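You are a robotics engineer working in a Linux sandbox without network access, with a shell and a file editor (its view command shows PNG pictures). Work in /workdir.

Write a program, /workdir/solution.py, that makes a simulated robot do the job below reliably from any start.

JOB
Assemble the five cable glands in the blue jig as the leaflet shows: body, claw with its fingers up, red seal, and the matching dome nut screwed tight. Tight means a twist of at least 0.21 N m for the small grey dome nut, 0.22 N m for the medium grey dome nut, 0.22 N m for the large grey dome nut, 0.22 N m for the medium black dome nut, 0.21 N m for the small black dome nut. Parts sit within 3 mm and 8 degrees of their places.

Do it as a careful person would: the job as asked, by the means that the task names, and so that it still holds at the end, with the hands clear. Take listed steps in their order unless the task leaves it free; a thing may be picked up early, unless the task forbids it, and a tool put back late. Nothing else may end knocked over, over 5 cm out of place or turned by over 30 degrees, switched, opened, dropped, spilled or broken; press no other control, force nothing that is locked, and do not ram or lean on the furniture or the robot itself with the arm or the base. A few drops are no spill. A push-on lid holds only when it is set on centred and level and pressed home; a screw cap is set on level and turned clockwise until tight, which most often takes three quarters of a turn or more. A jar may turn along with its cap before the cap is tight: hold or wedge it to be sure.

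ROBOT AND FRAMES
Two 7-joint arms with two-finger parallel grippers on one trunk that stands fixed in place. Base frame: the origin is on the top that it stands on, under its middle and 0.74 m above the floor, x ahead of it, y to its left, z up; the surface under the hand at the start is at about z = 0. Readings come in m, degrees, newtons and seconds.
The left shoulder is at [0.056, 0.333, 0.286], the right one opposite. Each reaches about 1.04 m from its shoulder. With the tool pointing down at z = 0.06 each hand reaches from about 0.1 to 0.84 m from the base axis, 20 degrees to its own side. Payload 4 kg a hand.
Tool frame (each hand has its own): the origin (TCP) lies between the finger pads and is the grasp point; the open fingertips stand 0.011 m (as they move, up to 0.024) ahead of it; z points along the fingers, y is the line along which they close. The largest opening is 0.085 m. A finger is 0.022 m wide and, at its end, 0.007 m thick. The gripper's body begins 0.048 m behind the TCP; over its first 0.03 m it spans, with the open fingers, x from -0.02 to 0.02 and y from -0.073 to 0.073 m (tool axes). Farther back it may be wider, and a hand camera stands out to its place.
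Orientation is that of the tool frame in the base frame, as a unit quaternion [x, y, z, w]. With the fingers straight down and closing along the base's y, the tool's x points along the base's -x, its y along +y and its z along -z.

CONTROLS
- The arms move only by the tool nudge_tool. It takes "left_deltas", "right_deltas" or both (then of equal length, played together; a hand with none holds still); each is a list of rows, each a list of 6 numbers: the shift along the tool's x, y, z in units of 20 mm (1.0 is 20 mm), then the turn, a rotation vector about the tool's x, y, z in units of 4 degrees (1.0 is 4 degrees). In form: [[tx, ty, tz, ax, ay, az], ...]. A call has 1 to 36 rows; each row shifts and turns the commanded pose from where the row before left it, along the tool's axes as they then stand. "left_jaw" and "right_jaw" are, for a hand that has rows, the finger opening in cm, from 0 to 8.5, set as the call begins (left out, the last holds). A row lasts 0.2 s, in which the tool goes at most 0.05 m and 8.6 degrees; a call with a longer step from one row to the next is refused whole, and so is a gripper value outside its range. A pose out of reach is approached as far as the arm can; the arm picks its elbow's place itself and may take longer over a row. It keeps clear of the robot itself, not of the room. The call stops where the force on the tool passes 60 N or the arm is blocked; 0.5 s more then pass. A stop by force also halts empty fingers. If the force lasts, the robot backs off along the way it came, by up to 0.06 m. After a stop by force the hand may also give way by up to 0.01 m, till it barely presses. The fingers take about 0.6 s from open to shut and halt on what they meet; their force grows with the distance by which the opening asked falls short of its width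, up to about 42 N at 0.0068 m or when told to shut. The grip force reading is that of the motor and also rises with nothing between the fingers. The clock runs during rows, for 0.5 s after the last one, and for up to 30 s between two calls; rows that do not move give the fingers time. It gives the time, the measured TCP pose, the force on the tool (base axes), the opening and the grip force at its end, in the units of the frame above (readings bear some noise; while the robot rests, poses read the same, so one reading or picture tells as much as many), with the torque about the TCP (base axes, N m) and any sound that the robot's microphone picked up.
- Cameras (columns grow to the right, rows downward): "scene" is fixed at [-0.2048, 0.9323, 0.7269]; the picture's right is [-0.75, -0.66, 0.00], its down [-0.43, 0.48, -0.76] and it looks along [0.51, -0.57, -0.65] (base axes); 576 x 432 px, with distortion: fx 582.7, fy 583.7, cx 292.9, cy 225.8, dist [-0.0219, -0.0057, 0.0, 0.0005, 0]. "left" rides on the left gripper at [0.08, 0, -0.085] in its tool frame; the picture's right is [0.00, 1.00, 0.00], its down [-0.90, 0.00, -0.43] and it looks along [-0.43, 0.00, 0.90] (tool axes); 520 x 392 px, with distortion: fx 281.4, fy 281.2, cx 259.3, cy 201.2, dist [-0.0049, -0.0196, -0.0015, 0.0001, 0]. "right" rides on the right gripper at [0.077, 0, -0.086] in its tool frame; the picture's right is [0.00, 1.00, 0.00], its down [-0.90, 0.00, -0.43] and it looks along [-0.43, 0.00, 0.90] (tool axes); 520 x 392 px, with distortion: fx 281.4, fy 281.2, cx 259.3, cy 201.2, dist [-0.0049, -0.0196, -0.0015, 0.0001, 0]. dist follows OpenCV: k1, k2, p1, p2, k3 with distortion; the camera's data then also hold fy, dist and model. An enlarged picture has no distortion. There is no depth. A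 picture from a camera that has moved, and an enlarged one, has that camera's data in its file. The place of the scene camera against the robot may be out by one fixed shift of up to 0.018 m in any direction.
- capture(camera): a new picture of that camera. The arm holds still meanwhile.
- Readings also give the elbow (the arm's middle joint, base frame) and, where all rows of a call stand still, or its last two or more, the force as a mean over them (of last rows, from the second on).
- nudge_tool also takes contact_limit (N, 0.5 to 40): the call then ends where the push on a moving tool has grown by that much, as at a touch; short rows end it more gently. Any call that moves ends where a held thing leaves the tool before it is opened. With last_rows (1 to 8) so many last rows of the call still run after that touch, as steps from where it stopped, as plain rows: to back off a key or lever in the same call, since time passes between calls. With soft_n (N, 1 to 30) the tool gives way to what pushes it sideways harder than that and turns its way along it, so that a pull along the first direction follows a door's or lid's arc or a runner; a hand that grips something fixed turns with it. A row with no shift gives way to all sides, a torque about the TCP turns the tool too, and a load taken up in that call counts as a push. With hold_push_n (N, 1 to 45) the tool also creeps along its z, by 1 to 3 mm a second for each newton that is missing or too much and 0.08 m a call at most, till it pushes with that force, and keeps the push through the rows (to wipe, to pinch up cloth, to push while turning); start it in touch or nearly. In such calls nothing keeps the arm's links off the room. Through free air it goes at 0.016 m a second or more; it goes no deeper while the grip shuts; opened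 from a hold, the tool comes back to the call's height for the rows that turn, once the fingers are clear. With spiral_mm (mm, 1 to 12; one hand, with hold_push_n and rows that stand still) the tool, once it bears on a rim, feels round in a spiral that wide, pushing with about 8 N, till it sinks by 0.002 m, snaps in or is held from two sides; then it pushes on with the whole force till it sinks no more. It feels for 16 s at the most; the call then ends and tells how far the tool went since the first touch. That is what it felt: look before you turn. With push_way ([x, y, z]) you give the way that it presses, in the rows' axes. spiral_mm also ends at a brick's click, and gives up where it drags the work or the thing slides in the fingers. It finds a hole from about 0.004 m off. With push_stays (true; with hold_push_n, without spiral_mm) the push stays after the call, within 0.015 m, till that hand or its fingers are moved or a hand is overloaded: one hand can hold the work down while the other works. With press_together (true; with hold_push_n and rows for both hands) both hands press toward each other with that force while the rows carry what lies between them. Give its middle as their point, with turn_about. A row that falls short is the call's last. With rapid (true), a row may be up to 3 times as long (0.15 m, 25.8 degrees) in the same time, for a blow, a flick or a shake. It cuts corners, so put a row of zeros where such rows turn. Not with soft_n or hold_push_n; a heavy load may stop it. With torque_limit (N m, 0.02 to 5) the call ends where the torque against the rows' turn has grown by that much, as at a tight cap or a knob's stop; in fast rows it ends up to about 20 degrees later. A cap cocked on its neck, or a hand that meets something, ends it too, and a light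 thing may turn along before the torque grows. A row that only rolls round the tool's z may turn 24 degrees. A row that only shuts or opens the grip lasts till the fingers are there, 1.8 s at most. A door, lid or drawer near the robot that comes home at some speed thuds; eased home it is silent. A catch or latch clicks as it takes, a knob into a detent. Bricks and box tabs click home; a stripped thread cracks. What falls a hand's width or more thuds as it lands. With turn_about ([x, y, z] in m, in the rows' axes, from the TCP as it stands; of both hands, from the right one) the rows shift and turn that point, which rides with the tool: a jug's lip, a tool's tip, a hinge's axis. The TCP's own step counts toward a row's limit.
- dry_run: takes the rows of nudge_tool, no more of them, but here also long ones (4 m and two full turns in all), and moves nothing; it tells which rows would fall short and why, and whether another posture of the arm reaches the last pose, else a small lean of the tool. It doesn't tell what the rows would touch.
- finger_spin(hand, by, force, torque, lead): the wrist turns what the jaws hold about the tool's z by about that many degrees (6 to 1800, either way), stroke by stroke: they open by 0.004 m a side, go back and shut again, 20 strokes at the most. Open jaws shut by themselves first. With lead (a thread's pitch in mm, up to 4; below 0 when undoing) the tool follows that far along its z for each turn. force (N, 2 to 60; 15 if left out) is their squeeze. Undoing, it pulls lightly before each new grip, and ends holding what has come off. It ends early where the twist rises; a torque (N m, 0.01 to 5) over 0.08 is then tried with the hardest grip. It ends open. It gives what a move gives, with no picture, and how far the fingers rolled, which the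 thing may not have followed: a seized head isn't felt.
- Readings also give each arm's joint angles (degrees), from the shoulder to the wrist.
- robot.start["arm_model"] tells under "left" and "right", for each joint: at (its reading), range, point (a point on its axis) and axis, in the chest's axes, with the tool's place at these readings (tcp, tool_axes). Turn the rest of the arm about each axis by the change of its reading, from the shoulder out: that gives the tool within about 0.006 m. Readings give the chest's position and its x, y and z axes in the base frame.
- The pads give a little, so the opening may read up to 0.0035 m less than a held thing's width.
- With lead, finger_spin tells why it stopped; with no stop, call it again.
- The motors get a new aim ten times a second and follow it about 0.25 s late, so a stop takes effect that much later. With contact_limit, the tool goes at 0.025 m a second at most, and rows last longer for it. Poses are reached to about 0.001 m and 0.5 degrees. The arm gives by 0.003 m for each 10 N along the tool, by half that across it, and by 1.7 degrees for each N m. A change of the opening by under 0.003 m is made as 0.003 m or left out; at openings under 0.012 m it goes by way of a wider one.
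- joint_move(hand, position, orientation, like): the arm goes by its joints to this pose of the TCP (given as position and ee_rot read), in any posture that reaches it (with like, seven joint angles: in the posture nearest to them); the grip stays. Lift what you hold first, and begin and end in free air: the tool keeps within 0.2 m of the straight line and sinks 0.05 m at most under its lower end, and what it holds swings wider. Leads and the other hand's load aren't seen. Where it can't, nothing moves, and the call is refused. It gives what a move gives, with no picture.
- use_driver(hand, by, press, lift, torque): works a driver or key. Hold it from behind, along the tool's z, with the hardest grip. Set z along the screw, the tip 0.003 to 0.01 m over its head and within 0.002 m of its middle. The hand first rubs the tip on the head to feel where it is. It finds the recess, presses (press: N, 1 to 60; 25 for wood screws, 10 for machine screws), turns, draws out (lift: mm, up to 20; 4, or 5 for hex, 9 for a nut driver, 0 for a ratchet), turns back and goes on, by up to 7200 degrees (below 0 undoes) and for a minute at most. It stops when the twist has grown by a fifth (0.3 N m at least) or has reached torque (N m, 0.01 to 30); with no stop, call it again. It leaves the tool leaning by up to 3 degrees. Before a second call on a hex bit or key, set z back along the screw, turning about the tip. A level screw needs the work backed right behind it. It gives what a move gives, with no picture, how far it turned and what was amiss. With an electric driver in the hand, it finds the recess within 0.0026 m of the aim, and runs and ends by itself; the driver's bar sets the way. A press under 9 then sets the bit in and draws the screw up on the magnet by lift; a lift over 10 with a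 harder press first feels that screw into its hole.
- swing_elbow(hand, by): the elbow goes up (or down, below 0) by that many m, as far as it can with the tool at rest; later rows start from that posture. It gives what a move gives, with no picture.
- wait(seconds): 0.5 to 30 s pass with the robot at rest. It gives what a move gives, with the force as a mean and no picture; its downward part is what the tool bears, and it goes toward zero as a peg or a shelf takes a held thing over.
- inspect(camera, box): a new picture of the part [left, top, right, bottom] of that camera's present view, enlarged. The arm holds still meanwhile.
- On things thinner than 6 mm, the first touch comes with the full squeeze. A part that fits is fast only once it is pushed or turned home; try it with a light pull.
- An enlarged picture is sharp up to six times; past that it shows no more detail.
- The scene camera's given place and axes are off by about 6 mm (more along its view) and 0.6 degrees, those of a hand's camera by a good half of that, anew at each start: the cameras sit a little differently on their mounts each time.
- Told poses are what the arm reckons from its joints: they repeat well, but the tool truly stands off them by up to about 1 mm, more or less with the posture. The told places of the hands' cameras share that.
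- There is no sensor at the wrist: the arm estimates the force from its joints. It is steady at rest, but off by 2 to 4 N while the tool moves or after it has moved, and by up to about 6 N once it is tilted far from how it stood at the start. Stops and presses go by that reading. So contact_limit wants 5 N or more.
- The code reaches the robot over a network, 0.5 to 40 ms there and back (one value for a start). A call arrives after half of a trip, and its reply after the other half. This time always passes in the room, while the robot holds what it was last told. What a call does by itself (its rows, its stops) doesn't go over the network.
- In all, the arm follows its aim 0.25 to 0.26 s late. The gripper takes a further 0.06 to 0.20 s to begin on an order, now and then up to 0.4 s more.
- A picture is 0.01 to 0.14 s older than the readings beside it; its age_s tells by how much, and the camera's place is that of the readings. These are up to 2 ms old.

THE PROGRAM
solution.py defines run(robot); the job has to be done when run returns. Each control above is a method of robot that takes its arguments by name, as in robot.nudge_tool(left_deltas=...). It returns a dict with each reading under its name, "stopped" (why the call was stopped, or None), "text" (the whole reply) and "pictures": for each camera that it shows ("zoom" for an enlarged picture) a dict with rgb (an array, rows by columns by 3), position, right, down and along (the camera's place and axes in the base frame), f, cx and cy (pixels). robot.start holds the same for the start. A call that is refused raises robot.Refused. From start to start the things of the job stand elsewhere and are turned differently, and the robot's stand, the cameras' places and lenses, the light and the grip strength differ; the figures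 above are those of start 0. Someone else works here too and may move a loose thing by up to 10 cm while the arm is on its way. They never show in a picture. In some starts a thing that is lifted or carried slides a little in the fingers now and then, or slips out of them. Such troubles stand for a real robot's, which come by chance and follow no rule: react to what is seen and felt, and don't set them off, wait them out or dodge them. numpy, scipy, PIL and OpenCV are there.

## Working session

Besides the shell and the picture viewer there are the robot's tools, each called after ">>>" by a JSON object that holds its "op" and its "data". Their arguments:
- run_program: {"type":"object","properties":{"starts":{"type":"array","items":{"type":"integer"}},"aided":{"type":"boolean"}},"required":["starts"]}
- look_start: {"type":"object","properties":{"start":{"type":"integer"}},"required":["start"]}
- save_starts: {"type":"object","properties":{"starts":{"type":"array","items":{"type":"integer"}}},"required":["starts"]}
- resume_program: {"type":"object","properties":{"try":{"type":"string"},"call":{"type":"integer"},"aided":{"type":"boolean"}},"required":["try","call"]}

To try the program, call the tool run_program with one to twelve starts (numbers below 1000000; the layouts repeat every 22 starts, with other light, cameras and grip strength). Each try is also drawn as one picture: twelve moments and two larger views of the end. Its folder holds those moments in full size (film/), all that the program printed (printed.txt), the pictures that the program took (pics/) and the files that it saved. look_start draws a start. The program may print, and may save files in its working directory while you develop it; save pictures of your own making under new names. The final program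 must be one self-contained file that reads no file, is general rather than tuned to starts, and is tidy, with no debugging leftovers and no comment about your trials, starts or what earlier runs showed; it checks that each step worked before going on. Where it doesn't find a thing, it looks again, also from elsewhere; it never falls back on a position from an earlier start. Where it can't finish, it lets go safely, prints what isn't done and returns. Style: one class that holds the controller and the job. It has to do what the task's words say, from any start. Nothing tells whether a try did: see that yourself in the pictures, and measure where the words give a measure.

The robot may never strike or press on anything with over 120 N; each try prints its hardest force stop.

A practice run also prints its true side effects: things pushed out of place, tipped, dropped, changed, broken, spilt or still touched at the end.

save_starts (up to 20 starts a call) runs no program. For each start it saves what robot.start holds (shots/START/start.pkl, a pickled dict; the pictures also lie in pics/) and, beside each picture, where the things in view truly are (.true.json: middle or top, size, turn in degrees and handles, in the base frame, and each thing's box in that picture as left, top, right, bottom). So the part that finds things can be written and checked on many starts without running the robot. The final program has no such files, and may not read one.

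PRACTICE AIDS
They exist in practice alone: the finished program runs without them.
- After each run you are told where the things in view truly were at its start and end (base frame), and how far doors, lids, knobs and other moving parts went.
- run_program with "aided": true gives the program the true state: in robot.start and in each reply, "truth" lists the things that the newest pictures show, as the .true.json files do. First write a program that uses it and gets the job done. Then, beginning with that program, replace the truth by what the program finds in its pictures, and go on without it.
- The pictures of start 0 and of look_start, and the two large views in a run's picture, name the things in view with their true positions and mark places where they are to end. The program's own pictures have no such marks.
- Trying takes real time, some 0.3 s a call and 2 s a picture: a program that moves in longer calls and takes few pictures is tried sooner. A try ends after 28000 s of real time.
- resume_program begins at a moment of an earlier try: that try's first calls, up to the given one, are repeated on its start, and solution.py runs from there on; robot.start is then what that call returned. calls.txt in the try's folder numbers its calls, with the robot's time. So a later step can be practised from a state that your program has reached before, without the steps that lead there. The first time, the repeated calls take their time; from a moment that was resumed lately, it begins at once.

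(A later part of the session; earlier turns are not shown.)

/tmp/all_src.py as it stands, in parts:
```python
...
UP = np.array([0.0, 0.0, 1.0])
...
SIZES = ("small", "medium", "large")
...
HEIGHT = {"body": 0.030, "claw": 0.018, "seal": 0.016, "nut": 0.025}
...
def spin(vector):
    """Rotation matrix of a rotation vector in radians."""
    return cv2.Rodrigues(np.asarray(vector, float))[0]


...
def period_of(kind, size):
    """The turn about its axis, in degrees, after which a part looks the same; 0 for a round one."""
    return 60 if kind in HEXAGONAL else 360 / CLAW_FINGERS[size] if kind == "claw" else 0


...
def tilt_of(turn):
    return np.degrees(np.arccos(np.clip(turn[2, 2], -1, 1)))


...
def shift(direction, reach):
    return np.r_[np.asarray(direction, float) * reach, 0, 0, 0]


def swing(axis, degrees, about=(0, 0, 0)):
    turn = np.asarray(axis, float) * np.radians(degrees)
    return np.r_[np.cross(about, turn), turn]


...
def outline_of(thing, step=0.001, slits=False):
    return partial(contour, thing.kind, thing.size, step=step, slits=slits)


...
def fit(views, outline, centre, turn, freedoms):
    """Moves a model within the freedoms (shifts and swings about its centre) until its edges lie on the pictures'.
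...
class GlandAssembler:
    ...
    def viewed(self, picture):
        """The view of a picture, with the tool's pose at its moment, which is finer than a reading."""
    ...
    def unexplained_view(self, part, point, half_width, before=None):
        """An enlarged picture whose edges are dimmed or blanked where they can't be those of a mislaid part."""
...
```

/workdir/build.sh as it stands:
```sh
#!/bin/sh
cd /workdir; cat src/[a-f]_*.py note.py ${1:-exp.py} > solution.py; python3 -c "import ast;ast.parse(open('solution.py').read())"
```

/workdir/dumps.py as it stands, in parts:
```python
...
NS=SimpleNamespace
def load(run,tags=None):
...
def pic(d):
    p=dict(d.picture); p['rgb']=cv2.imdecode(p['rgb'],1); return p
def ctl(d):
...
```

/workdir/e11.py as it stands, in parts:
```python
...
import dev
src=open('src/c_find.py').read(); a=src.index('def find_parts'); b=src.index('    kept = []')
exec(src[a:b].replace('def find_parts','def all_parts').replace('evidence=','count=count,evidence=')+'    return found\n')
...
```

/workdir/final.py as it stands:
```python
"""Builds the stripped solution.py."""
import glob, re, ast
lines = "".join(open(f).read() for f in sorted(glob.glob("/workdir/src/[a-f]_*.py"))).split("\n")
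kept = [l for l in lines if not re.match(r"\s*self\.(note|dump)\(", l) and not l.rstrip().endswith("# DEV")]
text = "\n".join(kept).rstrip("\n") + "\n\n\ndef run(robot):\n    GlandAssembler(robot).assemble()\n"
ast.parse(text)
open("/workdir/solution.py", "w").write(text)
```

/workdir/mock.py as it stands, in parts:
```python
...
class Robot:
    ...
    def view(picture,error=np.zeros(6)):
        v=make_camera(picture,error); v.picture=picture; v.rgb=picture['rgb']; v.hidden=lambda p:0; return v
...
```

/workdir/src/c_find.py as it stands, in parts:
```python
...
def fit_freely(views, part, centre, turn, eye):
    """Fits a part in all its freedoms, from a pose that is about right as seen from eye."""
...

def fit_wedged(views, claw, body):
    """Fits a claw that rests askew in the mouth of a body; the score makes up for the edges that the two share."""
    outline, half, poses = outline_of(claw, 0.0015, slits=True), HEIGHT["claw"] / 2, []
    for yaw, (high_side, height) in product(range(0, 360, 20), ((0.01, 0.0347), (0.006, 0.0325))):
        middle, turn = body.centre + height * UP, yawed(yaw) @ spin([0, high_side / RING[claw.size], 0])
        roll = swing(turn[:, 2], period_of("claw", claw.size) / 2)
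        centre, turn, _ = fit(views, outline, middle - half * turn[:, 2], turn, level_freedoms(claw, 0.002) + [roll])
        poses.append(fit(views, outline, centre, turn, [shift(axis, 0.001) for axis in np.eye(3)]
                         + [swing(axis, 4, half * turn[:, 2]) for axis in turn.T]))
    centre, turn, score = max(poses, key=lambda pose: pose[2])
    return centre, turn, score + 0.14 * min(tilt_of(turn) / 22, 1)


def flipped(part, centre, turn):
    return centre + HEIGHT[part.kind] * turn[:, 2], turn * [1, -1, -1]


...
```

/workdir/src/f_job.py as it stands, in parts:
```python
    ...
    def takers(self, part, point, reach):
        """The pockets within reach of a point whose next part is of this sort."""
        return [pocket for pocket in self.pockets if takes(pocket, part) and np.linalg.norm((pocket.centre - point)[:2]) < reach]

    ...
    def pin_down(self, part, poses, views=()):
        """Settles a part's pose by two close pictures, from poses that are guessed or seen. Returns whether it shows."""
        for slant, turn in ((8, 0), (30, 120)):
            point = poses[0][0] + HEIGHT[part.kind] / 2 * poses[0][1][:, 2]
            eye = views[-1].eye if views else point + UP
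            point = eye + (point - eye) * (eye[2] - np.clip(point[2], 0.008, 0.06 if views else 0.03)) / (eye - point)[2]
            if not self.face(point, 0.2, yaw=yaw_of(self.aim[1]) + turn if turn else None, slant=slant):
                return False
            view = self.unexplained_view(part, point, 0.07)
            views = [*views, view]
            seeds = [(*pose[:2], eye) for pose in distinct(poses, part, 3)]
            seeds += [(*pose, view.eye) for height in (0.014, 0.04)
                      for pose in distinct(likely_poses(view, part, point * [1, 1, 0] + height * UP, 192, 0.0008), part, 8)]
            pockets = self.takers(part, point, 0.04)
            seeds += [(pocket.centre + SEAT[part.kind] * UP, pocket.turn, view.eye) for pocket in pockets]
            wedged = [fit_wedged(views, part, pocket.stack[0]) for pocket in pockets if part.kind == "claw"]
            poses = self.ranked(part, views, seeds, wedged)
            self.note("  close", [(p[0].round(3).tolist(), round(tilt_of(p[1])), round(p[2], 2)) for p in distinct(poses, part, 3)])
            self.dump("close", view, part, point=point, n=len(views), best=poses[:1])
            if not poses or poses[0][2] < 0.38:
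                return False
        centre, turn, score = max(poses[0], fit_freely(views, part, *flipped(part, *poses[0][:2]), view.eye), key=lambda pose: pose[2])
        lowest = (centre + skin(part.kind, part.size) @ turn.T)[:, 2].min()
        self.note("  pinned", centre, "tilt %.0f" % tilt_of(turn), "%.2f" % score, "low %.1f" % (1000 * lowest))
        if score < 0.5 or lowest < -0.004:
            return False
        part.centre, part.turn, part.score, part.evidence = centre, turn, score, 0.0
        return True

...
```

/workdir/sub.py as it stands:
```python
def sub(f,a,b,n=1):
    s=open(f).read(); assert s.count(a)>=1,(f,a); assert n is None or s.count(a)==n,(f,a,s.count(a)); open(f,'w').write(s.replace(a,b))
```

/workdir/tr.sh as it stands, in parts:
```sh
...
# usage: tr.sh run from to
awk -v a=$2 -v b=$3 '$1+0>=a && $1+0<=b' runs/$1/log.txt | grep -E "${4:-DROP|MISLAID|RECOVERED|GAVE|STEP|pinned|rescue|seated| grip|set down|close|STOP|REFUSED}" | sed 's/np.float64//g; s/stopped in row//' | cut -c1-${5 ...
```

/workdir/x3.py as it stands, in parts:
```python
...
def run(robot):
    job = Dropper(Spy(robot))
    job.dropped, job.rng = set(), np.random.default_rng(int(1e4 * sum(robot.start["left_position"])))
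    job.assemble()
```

```bash
cd /workdir && grep -E "MISLAID|pinned|GAVE" runs/03[123]_start*/log.txt | sed 's/runs\///; s/\/log.txt//; s/stopped in row//' | cut -c1-110 | awk '/MISLAID/{k=$1; sub(/:.*/,"",k); print; getline; print "      ",$0}' | head -70 | cut -c1-120; cat > v7.py <<'EOF'
import pickle,numpy as np
res=pickle.load(open('/tmp/res.pkl','rb'))
print("false high:",[(r.run[-4:],round(r.t),r.kind,round(r.s,2),round(r.z,3),round(r.tilt),r.tt) for r in res if not r.ok and r.z>0.034 and r.s>0.36 and r.kind in("claw","seal")])
print("flips:",[(r.run[-14:],round(r.t),r.kind,round(r.s,2),round(r.tilt),r.tt) for r in res if r.near and abs(r.tilt-r.tt)>90])
EOF
python3 v7.py | sed 's/np.float[0-9]*//g'
```

```text
031_start61:472   MISLAID seal 0 [0.235, 0.39, 0.061]  8 (left hand): the held thing left the tool; the comman
       031_start61:478   pinned [0.234, 0.429, 0.001] tilt 0 0.82 low 1.4
031_start61:1048   MISLAID nut 0 [0.189, 0.734, 0.027] None
       031_start61:1057   pinned [0.189, 0.734, 0.027] tilt 0 0.86 low 27.3
031_start61:1109   MISLAID nut 0 [0.399, 0.253, 0.02] None
       031_start61:1118   pinned [0.418, 0.247, 0.027] tilt 1 0.78 low 26.8
031_start61:1169   MISLAID nut 0 [0.461, 0.435, 0.027] None
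       031_start61:1177   pinned [0.461, 0.435, 0.028] tilt 0 0.73 low 27.6
031_start61:1195   MISLAID nut 0 [0.462, 0.435, 0.072]  3 (left hand): the held thing left the tool; the comma
       031_start61:1204   pinned [0.461, 0.433, 0.028] tilt 1 0.74 low 27.4
031_start61:1250   MISLAID nut 0 [0.34, 0.734, 0.027] None
       031_start61:1259   pinned [0.339, 0.734, 0.028] tilt 0 0.86 low 27.5
031_start61:1313   MISLAID nut 0 [0.191, 0.523, 0.004] None
       031_start61:1323   pinned [0.182, 0.506, 0.018] tilt 91 0.71 low 0.8
031_start61:1387   MISLAID nut 0 [0.15, 0.442, 0.077] None
       031_start61:1403   pinned [0.16, 0.469, 0.017] tilt 91 0.74 low -0.1
031_start61:1421   MISLAID seal 0 [0.289, 0.341, 0.032] None
       031_start61:1443   pinned [0.358, 0.531, 0.051] tilt 169 0.49 low 33.6
031_start61:1599   MISLAID seal 0 [0.291, 0.341, 0.0] None
       031_start61:1627   pinned [0.359, 0.531, 0.051] tilt 166 0.47 low 32.8
031_start61:1807   MISLAID seal 0 [0.291, 0.341, 0.0] None
       031_start61:1833   pinned [0.356, 0.531, 0.044] tilt 170 0.46 low 26.3
031_start62:138   MISLAID body 1 [0.107, 0.444, 0.0] None
       031_start62:161   pinned [0.099, 0.521, 0.001] tilt 0 0.76 low 0.7
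031_start62:468   MISLAID claw 0 [0.242, 0.518, 0.06]  4 (left hand): the held thing left the tool; the comman
       031_start62:477   pinned [0.225, 0.561, 0.002] tilt 12 0.62 low 0.1
031_start62:500   MISLAID claw 0 [0.161, 0.614, 0.004] None
       031_start62:510   pinned [0.16, 0.611, 0.001] tilt 0 0.80 low 0.7
031_start62:550   MISLAID claw 0 [0.431, 0.194, 0.0] None
       031_start62:576   pinned [0.222, 0.208, 0.011] tilt 90 0.67 low 0.8
031_start62:601   MISLAID claw 0 [0.43, 0.195, 0.001] None
       031_start62:612   pinned [0.43, 0.195, 0.001] tilt 1 0.80 low 0.7
031_start62:957   MISLAID nut 1 [0.332, 0.44, 0.064]  6 (left hand): the held thing left the tool; the command
       031_start62:965   pinned [0.377, 0.397, 0.025] tilt 180 0.68 low 0.2
031_start62:999   MISLAID nut 1 [0.426, 0.427, 0.022] None
       031_start62:1014   pinned [0.424, 0.422, -0.001] tilt 1 0.77 low -1.0
031_start63:79   MISLAID body 2 [0.418, 0.571, 0.0] None
       031_start63:90   pinned [0.455, 0.533, 0.001] tilt 0 0.76 low 1.2
031_start63:364   MISLAID claw 0 [0.257, 0.6, 0.06]  5 (left hand): the held thing left the tool; the commande
       031_start63:373   pinned [0.218, 0.629, 0.01] tilt 89 0.66 low 0.4
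031_start63:401   MISLAID claw 0 [0.192, 0.736, 0.001] None
       031_start63:413   pinned [0.192, 0.737, 0.001] tilt 1 0.77 low 0.8
031_start66:269   MISLAID claw 1 [0.457, 0.449, 0.0] None
       031_start66:292   pinned [0.38, 0.416, 0.001] tilt 0 0.74 low 0.9
031_start71:165   MISLAID body 0 [0.209, 0.269, 0.0] None
       031_start71:196   pinned [0.124, 0.227, 0.001] tilt 2 0.62 low 0.2
032_start72:259   MISLAID claw 1 [0.227, 0.547, 0.06]  5 (left hand): the held thing left the tool; the comman
       032_start72:269   pinned [0.207, 0.533, 0.014] tilt 90 0.55 low -0.4
032_start72:298   MISLAID claw 1 [0.154, 0.6, 0.014] None
       032_start72:306   pinned [0.144, 0.579, 0.013] tilt 82 0.47 low -1.0
032_start72:362   MISLAID claw 1 [0.402, 0.595, 0.003] None
       032_start72:375   pinned [0.401, 0.595, 0.001] tilt 1 0.81 low 0.7
032_start74:338   MISLAID seal 1 [0.095, 0.477, 0.0] None
       032_start74:353   pinned [0.101, 0.539, 0.001] tilt 0 0.91 low 0.7
032_start77:167   MISLAID body 1 [0.42, 0.407, 0.047]  6 (left hand): the held thing left the tool; the comman
       032_start77:194   pinned [0.403, 0.514, 0.031] tilt 180 0.71 low 1.4
032_start77:231   MISLAID body 1 [0.432, 0.546, 0.017] None
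       032_start77:246   pinned [0.43, 0.557, 0.001] tilt 0 0.73 low 0.8
032_start77:362   MISLAID seal 2 [0.203, 0.09, 0.0] None
       032_start77:370   pinned [0.159, 0.051, 0.001] tilt 1 0.87 low 0.8
032_start78:101   MISLAID body 2 [0.293, 0.295, 0.006] None
       032_start78:136   pinned [0.303, 0.296, 0.036] tilt 106 0.74 low 6.5
032_start78:176   MISLAID body 2 [0.409, 0.284, 0.017] None
       032_start78:188   pinned [0.409, 0.284, 0.017] tilt 55 0.76 low 0.9
032_start78:215   MISLAID body 2 [0.433, 0.296, 0.001] None
       032_start78:225   pinned [0.434, 0.296, 0.001] tilt 1 0.79 low 0.3
032_start78:382   MISLAID body 0 [0.402, 0.265, 0.02] None
       032_start78:394   pinned [0.403, 0.266, 0.0] tilt 1 0.81 low 0.2
032_start80:79   MISLAID body 2 [0.407, 0.66, 0.0] None
       032_start80:111   pinned [0.447, 0.717, 0.001] tilt 1 0.79 low 0.6
false high: [('1000', 784, 'claw', 0.41, (0.039), 165, None), ('1004', 1525, 'claw', 0.36, (0.044), 96, None), ('1003', 928, 'claw', 0.41, (0.035), 8, None), ('1013', 890, 'claw', 0.41, (0.038), 33, None), ('1013', 924, 'claw', 0.45, (0.039), 31, None), ('1014', 463, 'claw', (0.42), (0.037), 21, None), ('1017', 447, 'claw', (0.4), (0.038), 19, None), ('1017', 1212, 'claw', 0.37, (0.044), 57, None), ('1017', 1284, 'claw', 0.4, (0.034), 40, None), ('1020', 772, 'claw', 0.38, (0.041), 40, 64), ('1020', 821, 'claw', (0.39), (0.038), 20, None)]
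flips: [('034_start1006', 405, 'claw', 0.55, 180, 0), ('035_start1003', 690, 'claw', 0.42, 154, 25), ('035_start1007', 1374, 'claw', 0.59, 179, 0), ('036_start1003', 1416, 'claw', 0.6, 178, 0), ('037_start1019', 1112, 'claw', 0.56, 178, 0)]
```

```bash
cd /workdir && cat > v8.py <<'EOF'
from dumps import *
import time,sys,glob,pickle
from multiprocessing import Pool
def standing(views,part,mid,over):
    turn=spin([0,np.pi*over,0]); c=mid*[1,1,0]+over*HEIGHT[part.kind]*UP
    o=outline_of(part,0.0015,slits=True)
    roll=[swing(UP,period_of(part.kind,part.size)/2)]*(part.kind!="seal")
    c,r,_=fit(views,o,c,turn,[shift((1,0,0),0.003),shift((0,1,0),0.003)]+roll)
    return fit(views,o,c,r,[shift(a,0.001) for a in np.eye(3)]+roll)
def job(run):
    out=[];prev=None
    for d in load(run,("close",)):
        part=NS(**d.part) if isinstance(d.part,dict) else d.part
        if not d.best: prev=None; continue
        second = prev is not None and d.n==prev.n+1 and d.t-prev.t<30 and prev.best[0][2]>=0.38 and not getattr(prev,'second',False)
        d.second=second
        if second and part.kind=="claw":
            c,r,s=d.best[0]
            mid=c+HEIGHT[part.kind]/2*r[:,2]
            tr=[t for t in (d.truth or []) if part.kind in t['name'] and SIZES[part.size] in t['name'] and np.linalg.norm(np.array(t['centre'])-mid)<0.006]
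            if mid[2]<0.02 and abs(r[2,2])>0.85:
                vs=[ctl(x).unexplained_view(part,x.point,0.07) for x in (prev,d)]
                a,b=standing(vs,part,mid,0),standing(vs,part,mid,1)
                out.append((run[-14:],round(d.t),part.size,tr[0]['tilt'] if tr else None,round(tilt_of(r)),round(s,2),round(a[2],2),round(b[2],2),round(a[0][2]*1000,1),round(b[0][2]*1000-18,1)))
        prev=d
    return out
runs=[os.path.basename(p) for p in sorted(glob.glob('runs/03[4567]_start*'))]
with Pool(4) as p: res=sum(p.map(job,runs),[])
up=[r for r in res if r[3] is not None and r[3]<10]; dn=[r for r in res if r[3] is not None and r[3]>170]
print(len(up),len(dn))
print("upright, smallest margins",*sorted(up,key=lambda r:r[6]-r[7])[:6],sep="\n")
print("upright, badly fitted",*[r for r in up if r[4]>6],sep="\n")
print("inverted",*sorted(dn,key=lambda r:r[7]-r[6])[:6],sep="\n")
print("none",*sorted([r for r in res if r[3] is None and r[5]<0.55],key=lambda r:-max(r[6:8]))[:8],sep="\n")
EOF
OMP_NUM_THREADS=1 timeout 550 python3 v8.py | sed 's/np.float[0-9]*//g'
```

```text
85 32
upright, smallest margins
('036_start1002', 1182, 0, 0, 0, 0.69, 0.62, 0.57, (-1.3), (-1.4))
('037_start1016', 1058, 1, 0, 1, 0.5, 0.49, 0.43, (1.7), (2.1))
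('037_start1016', 1188, 1, 0, 1, 0.5, 0.5, 0.44, (1.5), (1.4))
('035_start1006', 1145, 0, 0, 1, 0.64, 0.38, 0.31, (0.7), (0.8))
('037_start1016', 1124, 1, 0, 1, 0.49, 0.51, 0.44, (1.6), (1.6))
('037_start1019', 1112, 0, 0, 178, 0.56, 0.66, 0.59, (0.6), (0.4))
upright, badly fitted
('034_start1006', 405, 2, 0, 180, 0.55, 0.78, 0.57, (0.7), (0.5))
('035_start1007', 1374, 0, 0, 179, 0.59, 0.73, 0.61, (0.7), (0.7))
('036_start1003', 1416, 0, 0, 178, 0.6, 0.76, 0.62, (1.0), (0.9))
('037_start1016', 1234, 1, 0, 168, 0.5, 0.52, 0.41, (1.5), (1.6))
('037_start1016', 1402, 1, 0, 168, 0.5, 0.52, 0.43, (1.5), (1.7))
('037_start1017', 1047, 0, 0, 10, 0.56, 0.75, 0.58, (1.0), (0.8))
('037_start1019', 1112, 0, 0, 178, 0.56, 0.66, 0.59, (0.6), (0.4))
inverted
('036_start1005', 962, 0, 180, 180, 0.78, 0.41, 0.44, (0.5), (-0.7))
('035_start1021', 1300, 2, 180, 180, 0.82, 0.56, 0.63, (1.1), (0.7))
('035_start1004', 611, 2, 180, 179, 0.76, 0.72, 0.79, (0.8), (0.6))
('036_start1005', 995, 0, 180, 179, 0.78, 0.48, 0.55, (1.4), (1.9))
('034_start1009', 1069, 0, 180, 179, 0.81, 0.69, 0.79, (0.8), (0.7))
('034_start1012', 1309, 0, 180, 179, 0.84, 0.7, 0.8, (1.5), (1.3))
none
('035_start1004', 1482, 2, None, 160, 0.35, 0.38, 0.41, (-0.7), (1.2))
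('036_start1002', 1006, 0, None, 154, 0.41, 0.37, 0.26, (-0.2), (-1.1))
('035_start1003', 1435, 0, None, 28, 0.41, 0.0, 0.35, (-0.2), (-0.6))
('035_start1003', 1485, 0, None, 160, 0.48, 0.0, 0.34, (-0.2), (-0.8))
('036_start1012', 906, 2, None, 170, 0.37, 0.33, 0.31, (1.4), (0.7))
('036_start1002', 1066, 0, None, 25, 0.41, 0.31, 0.28, (-1.4), (1.2))
('036_start1012', 1065, 2, None, 167, 0.41, 0.28, 0.31, (0.2), (-2.4))
('035_start1004', 1060, 2, None, 14, 0.46, 0.3, 0.2, (-0.7), (-1.2))
```

```bash
cd /workdir && python3 - <<'EOF' | sed 's/np.float[0-9]*//g'
import pickle,numpy as np
res=pickle.load(open('/tmp/res.pkl','rb'))
print([(r.run[-14:],round(r.t),r.kind,round(r.s,2),round(r.z,3),round(r.tilt),r.tt) for r in res if not r.ok and r.z>0.018 and 0.42<=r.s<0.5])
EOF
cat > ed.py <<'EOF'
from sub import sub
sub("src/c_find.py", '''def fit_wedged(views, claw, body):
''', '''def fit_standing(views, part, point):
    """Fits a part that stands on the table at about a point, both upright and upside down."""
    outline, poses = outline_of(part, 0.0015, slits=True), []
    roll = [swing(UP, period_of(part.kind, part.size) / 2)] * (part.kind != "seal")
    for pose in ((point * [1, 1, 0], np.eye(3)), flipped(part, point * [1, 1, 0], np.eye(3))):
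        centre, turn, _ = fit(views, outline, *pose, [shift(axis, 0.003) for axis in np.eye(3)[:2]] + roll)
        poses.append(fit(views, outline, centre, turn, [shift(axis, 0.001) for axis in np.eye(3)] + roll))
    return poses


def fit_wedged(views, claw, body):
''')
sub("src/f_job.py", '''        centre, turn, score = max(poses[0], fit_freely(views, part, *flipped(part, *poses[0][:2]), view.eye), key=lambda pose: pose[2])
''', '''        centre, turn, _ = poses[0]
        middle = centre + HEIGHT[part.kind] / 2 * turn[:, 2]
        poses = [poses[0], fit_freely(views, part, *flipped(part, centre, turn), view.eye)]
        if abs(turn[2, 2]) > 0.85 and middle[2] < HEIGHT[part.kind]:
            poses += fit_standing(views, part, middle)
        centre, turn, score = max(poses, key=lambda pose: pose[2])
''')
sub("src/f_job.py", '''        if score < 0.5 or lowest < -0.004:
''', '''        if score < (0.44 if self.takers(part, middle, 0.008) else 0.5) or lowest < -0.004:
''')
EOF
python3 ed.py; ./build.sh; sed -n '/def pin_down/,/planning grasps/p' src/f_job.py; cat > v9.py <<'EOF'
from dumps import *
import time
for run,ts in (("037_start1017",(1040,1047)),("037_start1014",(362,376)),("037_start1016",(863,876)),("037_start1012",(1120,1130)),("037_start1020",(385,398)),("037_start1008",(316,330))):
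    ds=[d for d in load(run,("close",)) if ts[0]-3<=d.t<=ts[1]+1][-2:]
    if len(ds)<2: print(run,"none"); continue
    g=ctl(ds[0]); part=NS(**ds[0].part) if isinstance(ds[0].part,dict) else ds[0].part
    it=iter(ds); cur=[None]
    def face(*a,**k):
        d=next(it); h=ctl(d); g.state,g.aim=h.state,h.aim; g.picture=lambda *a,**k: h.viewed(pic(d)); return True
    g.face=face; g.note=lambda *a:print("   ",*a) if "pinned" in a[0] else None
    t0=time.time(); print(run,part.kind,g.pin_down(part,[(ds[0].point-HEIGHT[part.kind]/2*UP,np.eye(3))]),"%.0fs"%(time.time()-t0))
EOF
python3 v9.py
```

```text
[('035_start1004', 542, 'claw', 0.42, (0.018), 179, None), ('035_start1004', 979, 'claw', 0.47, (0.019), 167, None), ('035_start1004', 1431, 'claw', 0.43, (0.03), 171, None), ('035_start1010', 401, 'body', 0.42, (0.045), 72, None), ('037_start1013', 924, 'claw', 0.45, (0.039), 31, None), ('037_start1014', 463, 'claw', (0.42), (0.037), 21, None)]
    def pin_down(self, part, poses, views=()):
        """Settles a part's pose by two close pictures, from poses that are guessed or seen. Returns whether it shows."""
        for slant, turn in ((8, 0), (30, 120)):
            point = poses[0][0] + HEIGHT[part.kind] / 2 * poses[0][1][:, 2]
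            eye = views[-1].eye if views else point + UP
            point = eye + (point - eye) * (eye[2] - np.clip(point[2], 0.008, 0.06 if views else 0.03)) / (eye - point)[2]
            if not self.face(point, 0.2, yaw=yaw_of(self.aim[1]) + turn if turn else None, slant=slant):
                return False
            view = self.unexplained_view(part, point, 0.07)
            views = [*views, view]
            seeds = [(*pose[:2], eye) for pose in distinct(poses, part, 3)]
            seeds += [(*pose, view.eye) for height in (0.014, 0.04)
                      for pose in distinct(likely_poses(view, part, point * [1, 1, 0] + height * UP, 192, 0.0008), part, 8)]
            pockets = self.takers(part, point, 0.04)
            seeds += [(pocket.centre + SEAT[part.kind] * UP, pocket.turn, view.eye) for pocket in pockets]
            wedged = [fit_wedged(views, part, pocket.stack[0]) for pocket in pockets if part.kind == "claw"]
            poses = self.ranked(part, views, seeds, wedged)
            self.note("  close", [(p[0].round(3).tolist(), round(tilt_of(p[1])), round(p[2], 2)) for p in distinct(poses, part, 3)])
            self.dump("close", view, part, point=point, n=len(views), best=poses[:1])
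            if not poses or poses[0][2] < 0.38:
                return False
        centre, turn, _ = poses[0]
        middle = centre + HEIGHT[part.kind] / 2 * turn[:, 2]
        poses = [poses[0], fit_freely(views, part, *flipped(part, centre, turn), view.eye)]
        if abs(turn[2, 2]) > 0.85 and middle[2] < HEIGHT[part.kind]:
            poses += fit_standing(views, part, middle)
        centre, turn, score = max(poses, key=lambda pose: pose[2])
        lowest = (centre + skin(part.kind, part.size) @ turn.T)[:, 2].min()
        self.note("  pinned", centre, "tilt %.0f" % tilt_of(turn), "%.2f" % score, "low %.1f" % (1000 * lowest))
        if score < (0.44 if self.takers(part, middle, 0.008) else 0.5) or lowest < -0.004:
            return False
        part.centre, part.turn, part.score, part.evidence = centre, turn, score, 0.0
        return True

    # ---- planning grasps
      pinned [0.16179637 0.64545265 0.00098635] tilt 0 0.79 low 0.9
037_start1017 claw True 4s
      pinned [0.28806064 0.56558303 0.03694503] tilt 52 0.49 low 25.6
037_start1014 claw True 15s
      pinned [0.29070698 0.47255551 0.04121946] tilt 32 0.45 low 35.5
037_start1016 seal True 5s
      pinned [ 3.77315734e-01  5.93571063e-01 -5.75219775e-05] tilt 0 0.84 low -0.2
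037_start1012 nut True 7s
      pinned [ 0.17786553  0.53579422 -0.00060155] tilt 1 0.76 low -0.8
037_start1020 body True 7s
      pinned [0.29160845 0.49511347 0.02716543] tilt 1 0.42 low 26.9
037_start1008 claw False 21s
```

```bash
cd /workdir && ./build.sh && python3 mock.py 0 | tail -1; rm -rf src_038; cp -r src src_038; python3 final.py && python3 lint.py; wc solution.py; grep -n -E "note\(|dump\(|DEV|truth|open\(" solution.py; python3 -m pyflakes solution.py 2>&1 | head; awk 'length>135' solution.py | wc -l; cat last.py
```

```text
0 placed 20 tight 5 t 1001 calls 514 pics 193 staged 1 cpu 10 []
 1812 11782 96535 solution.py
python3.13: No module named pyflakes
4
import sys, glob, re, numpy as np, cv2
from PIL import Image
rows=[]
for d in sorted(glob.glob(f"runs/{sys.argv[1]}_start*"), key=lambda s:int(s.split("start")[1])):
    ps=sorted(glob.glob(d+"/pics/*zoom.png"), key=lambda p:int(re.search(r"/(\d+)_",p[p.index("/pics"):]).group(1)))[-5:]
    ims=[cv2.resize(np.array(Image.open(p).convert("RGB")),(156,118),interpolation=cv2.INTER_AREA) for p in ps]
    im=np.ascontiguousarray(np.hstack(ims)); t=d.split("start")[1]
    cv2.putText(im,t,(3,16),0,0.55,(0,0,0),4); cv2.putText(im,t,(3,16),0,0.55,(255,255,0),1)
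    rows.append(im)
while len(rows)%2: rows.append(rows[0]*0)
Image.fromarray(np.vstack([np.hstack([rows[i],np.full((118,8,3),255,'u1'),rows[i+1]]) for i in range(0,len(rows),2)])).save("/tmp/m.png")
```

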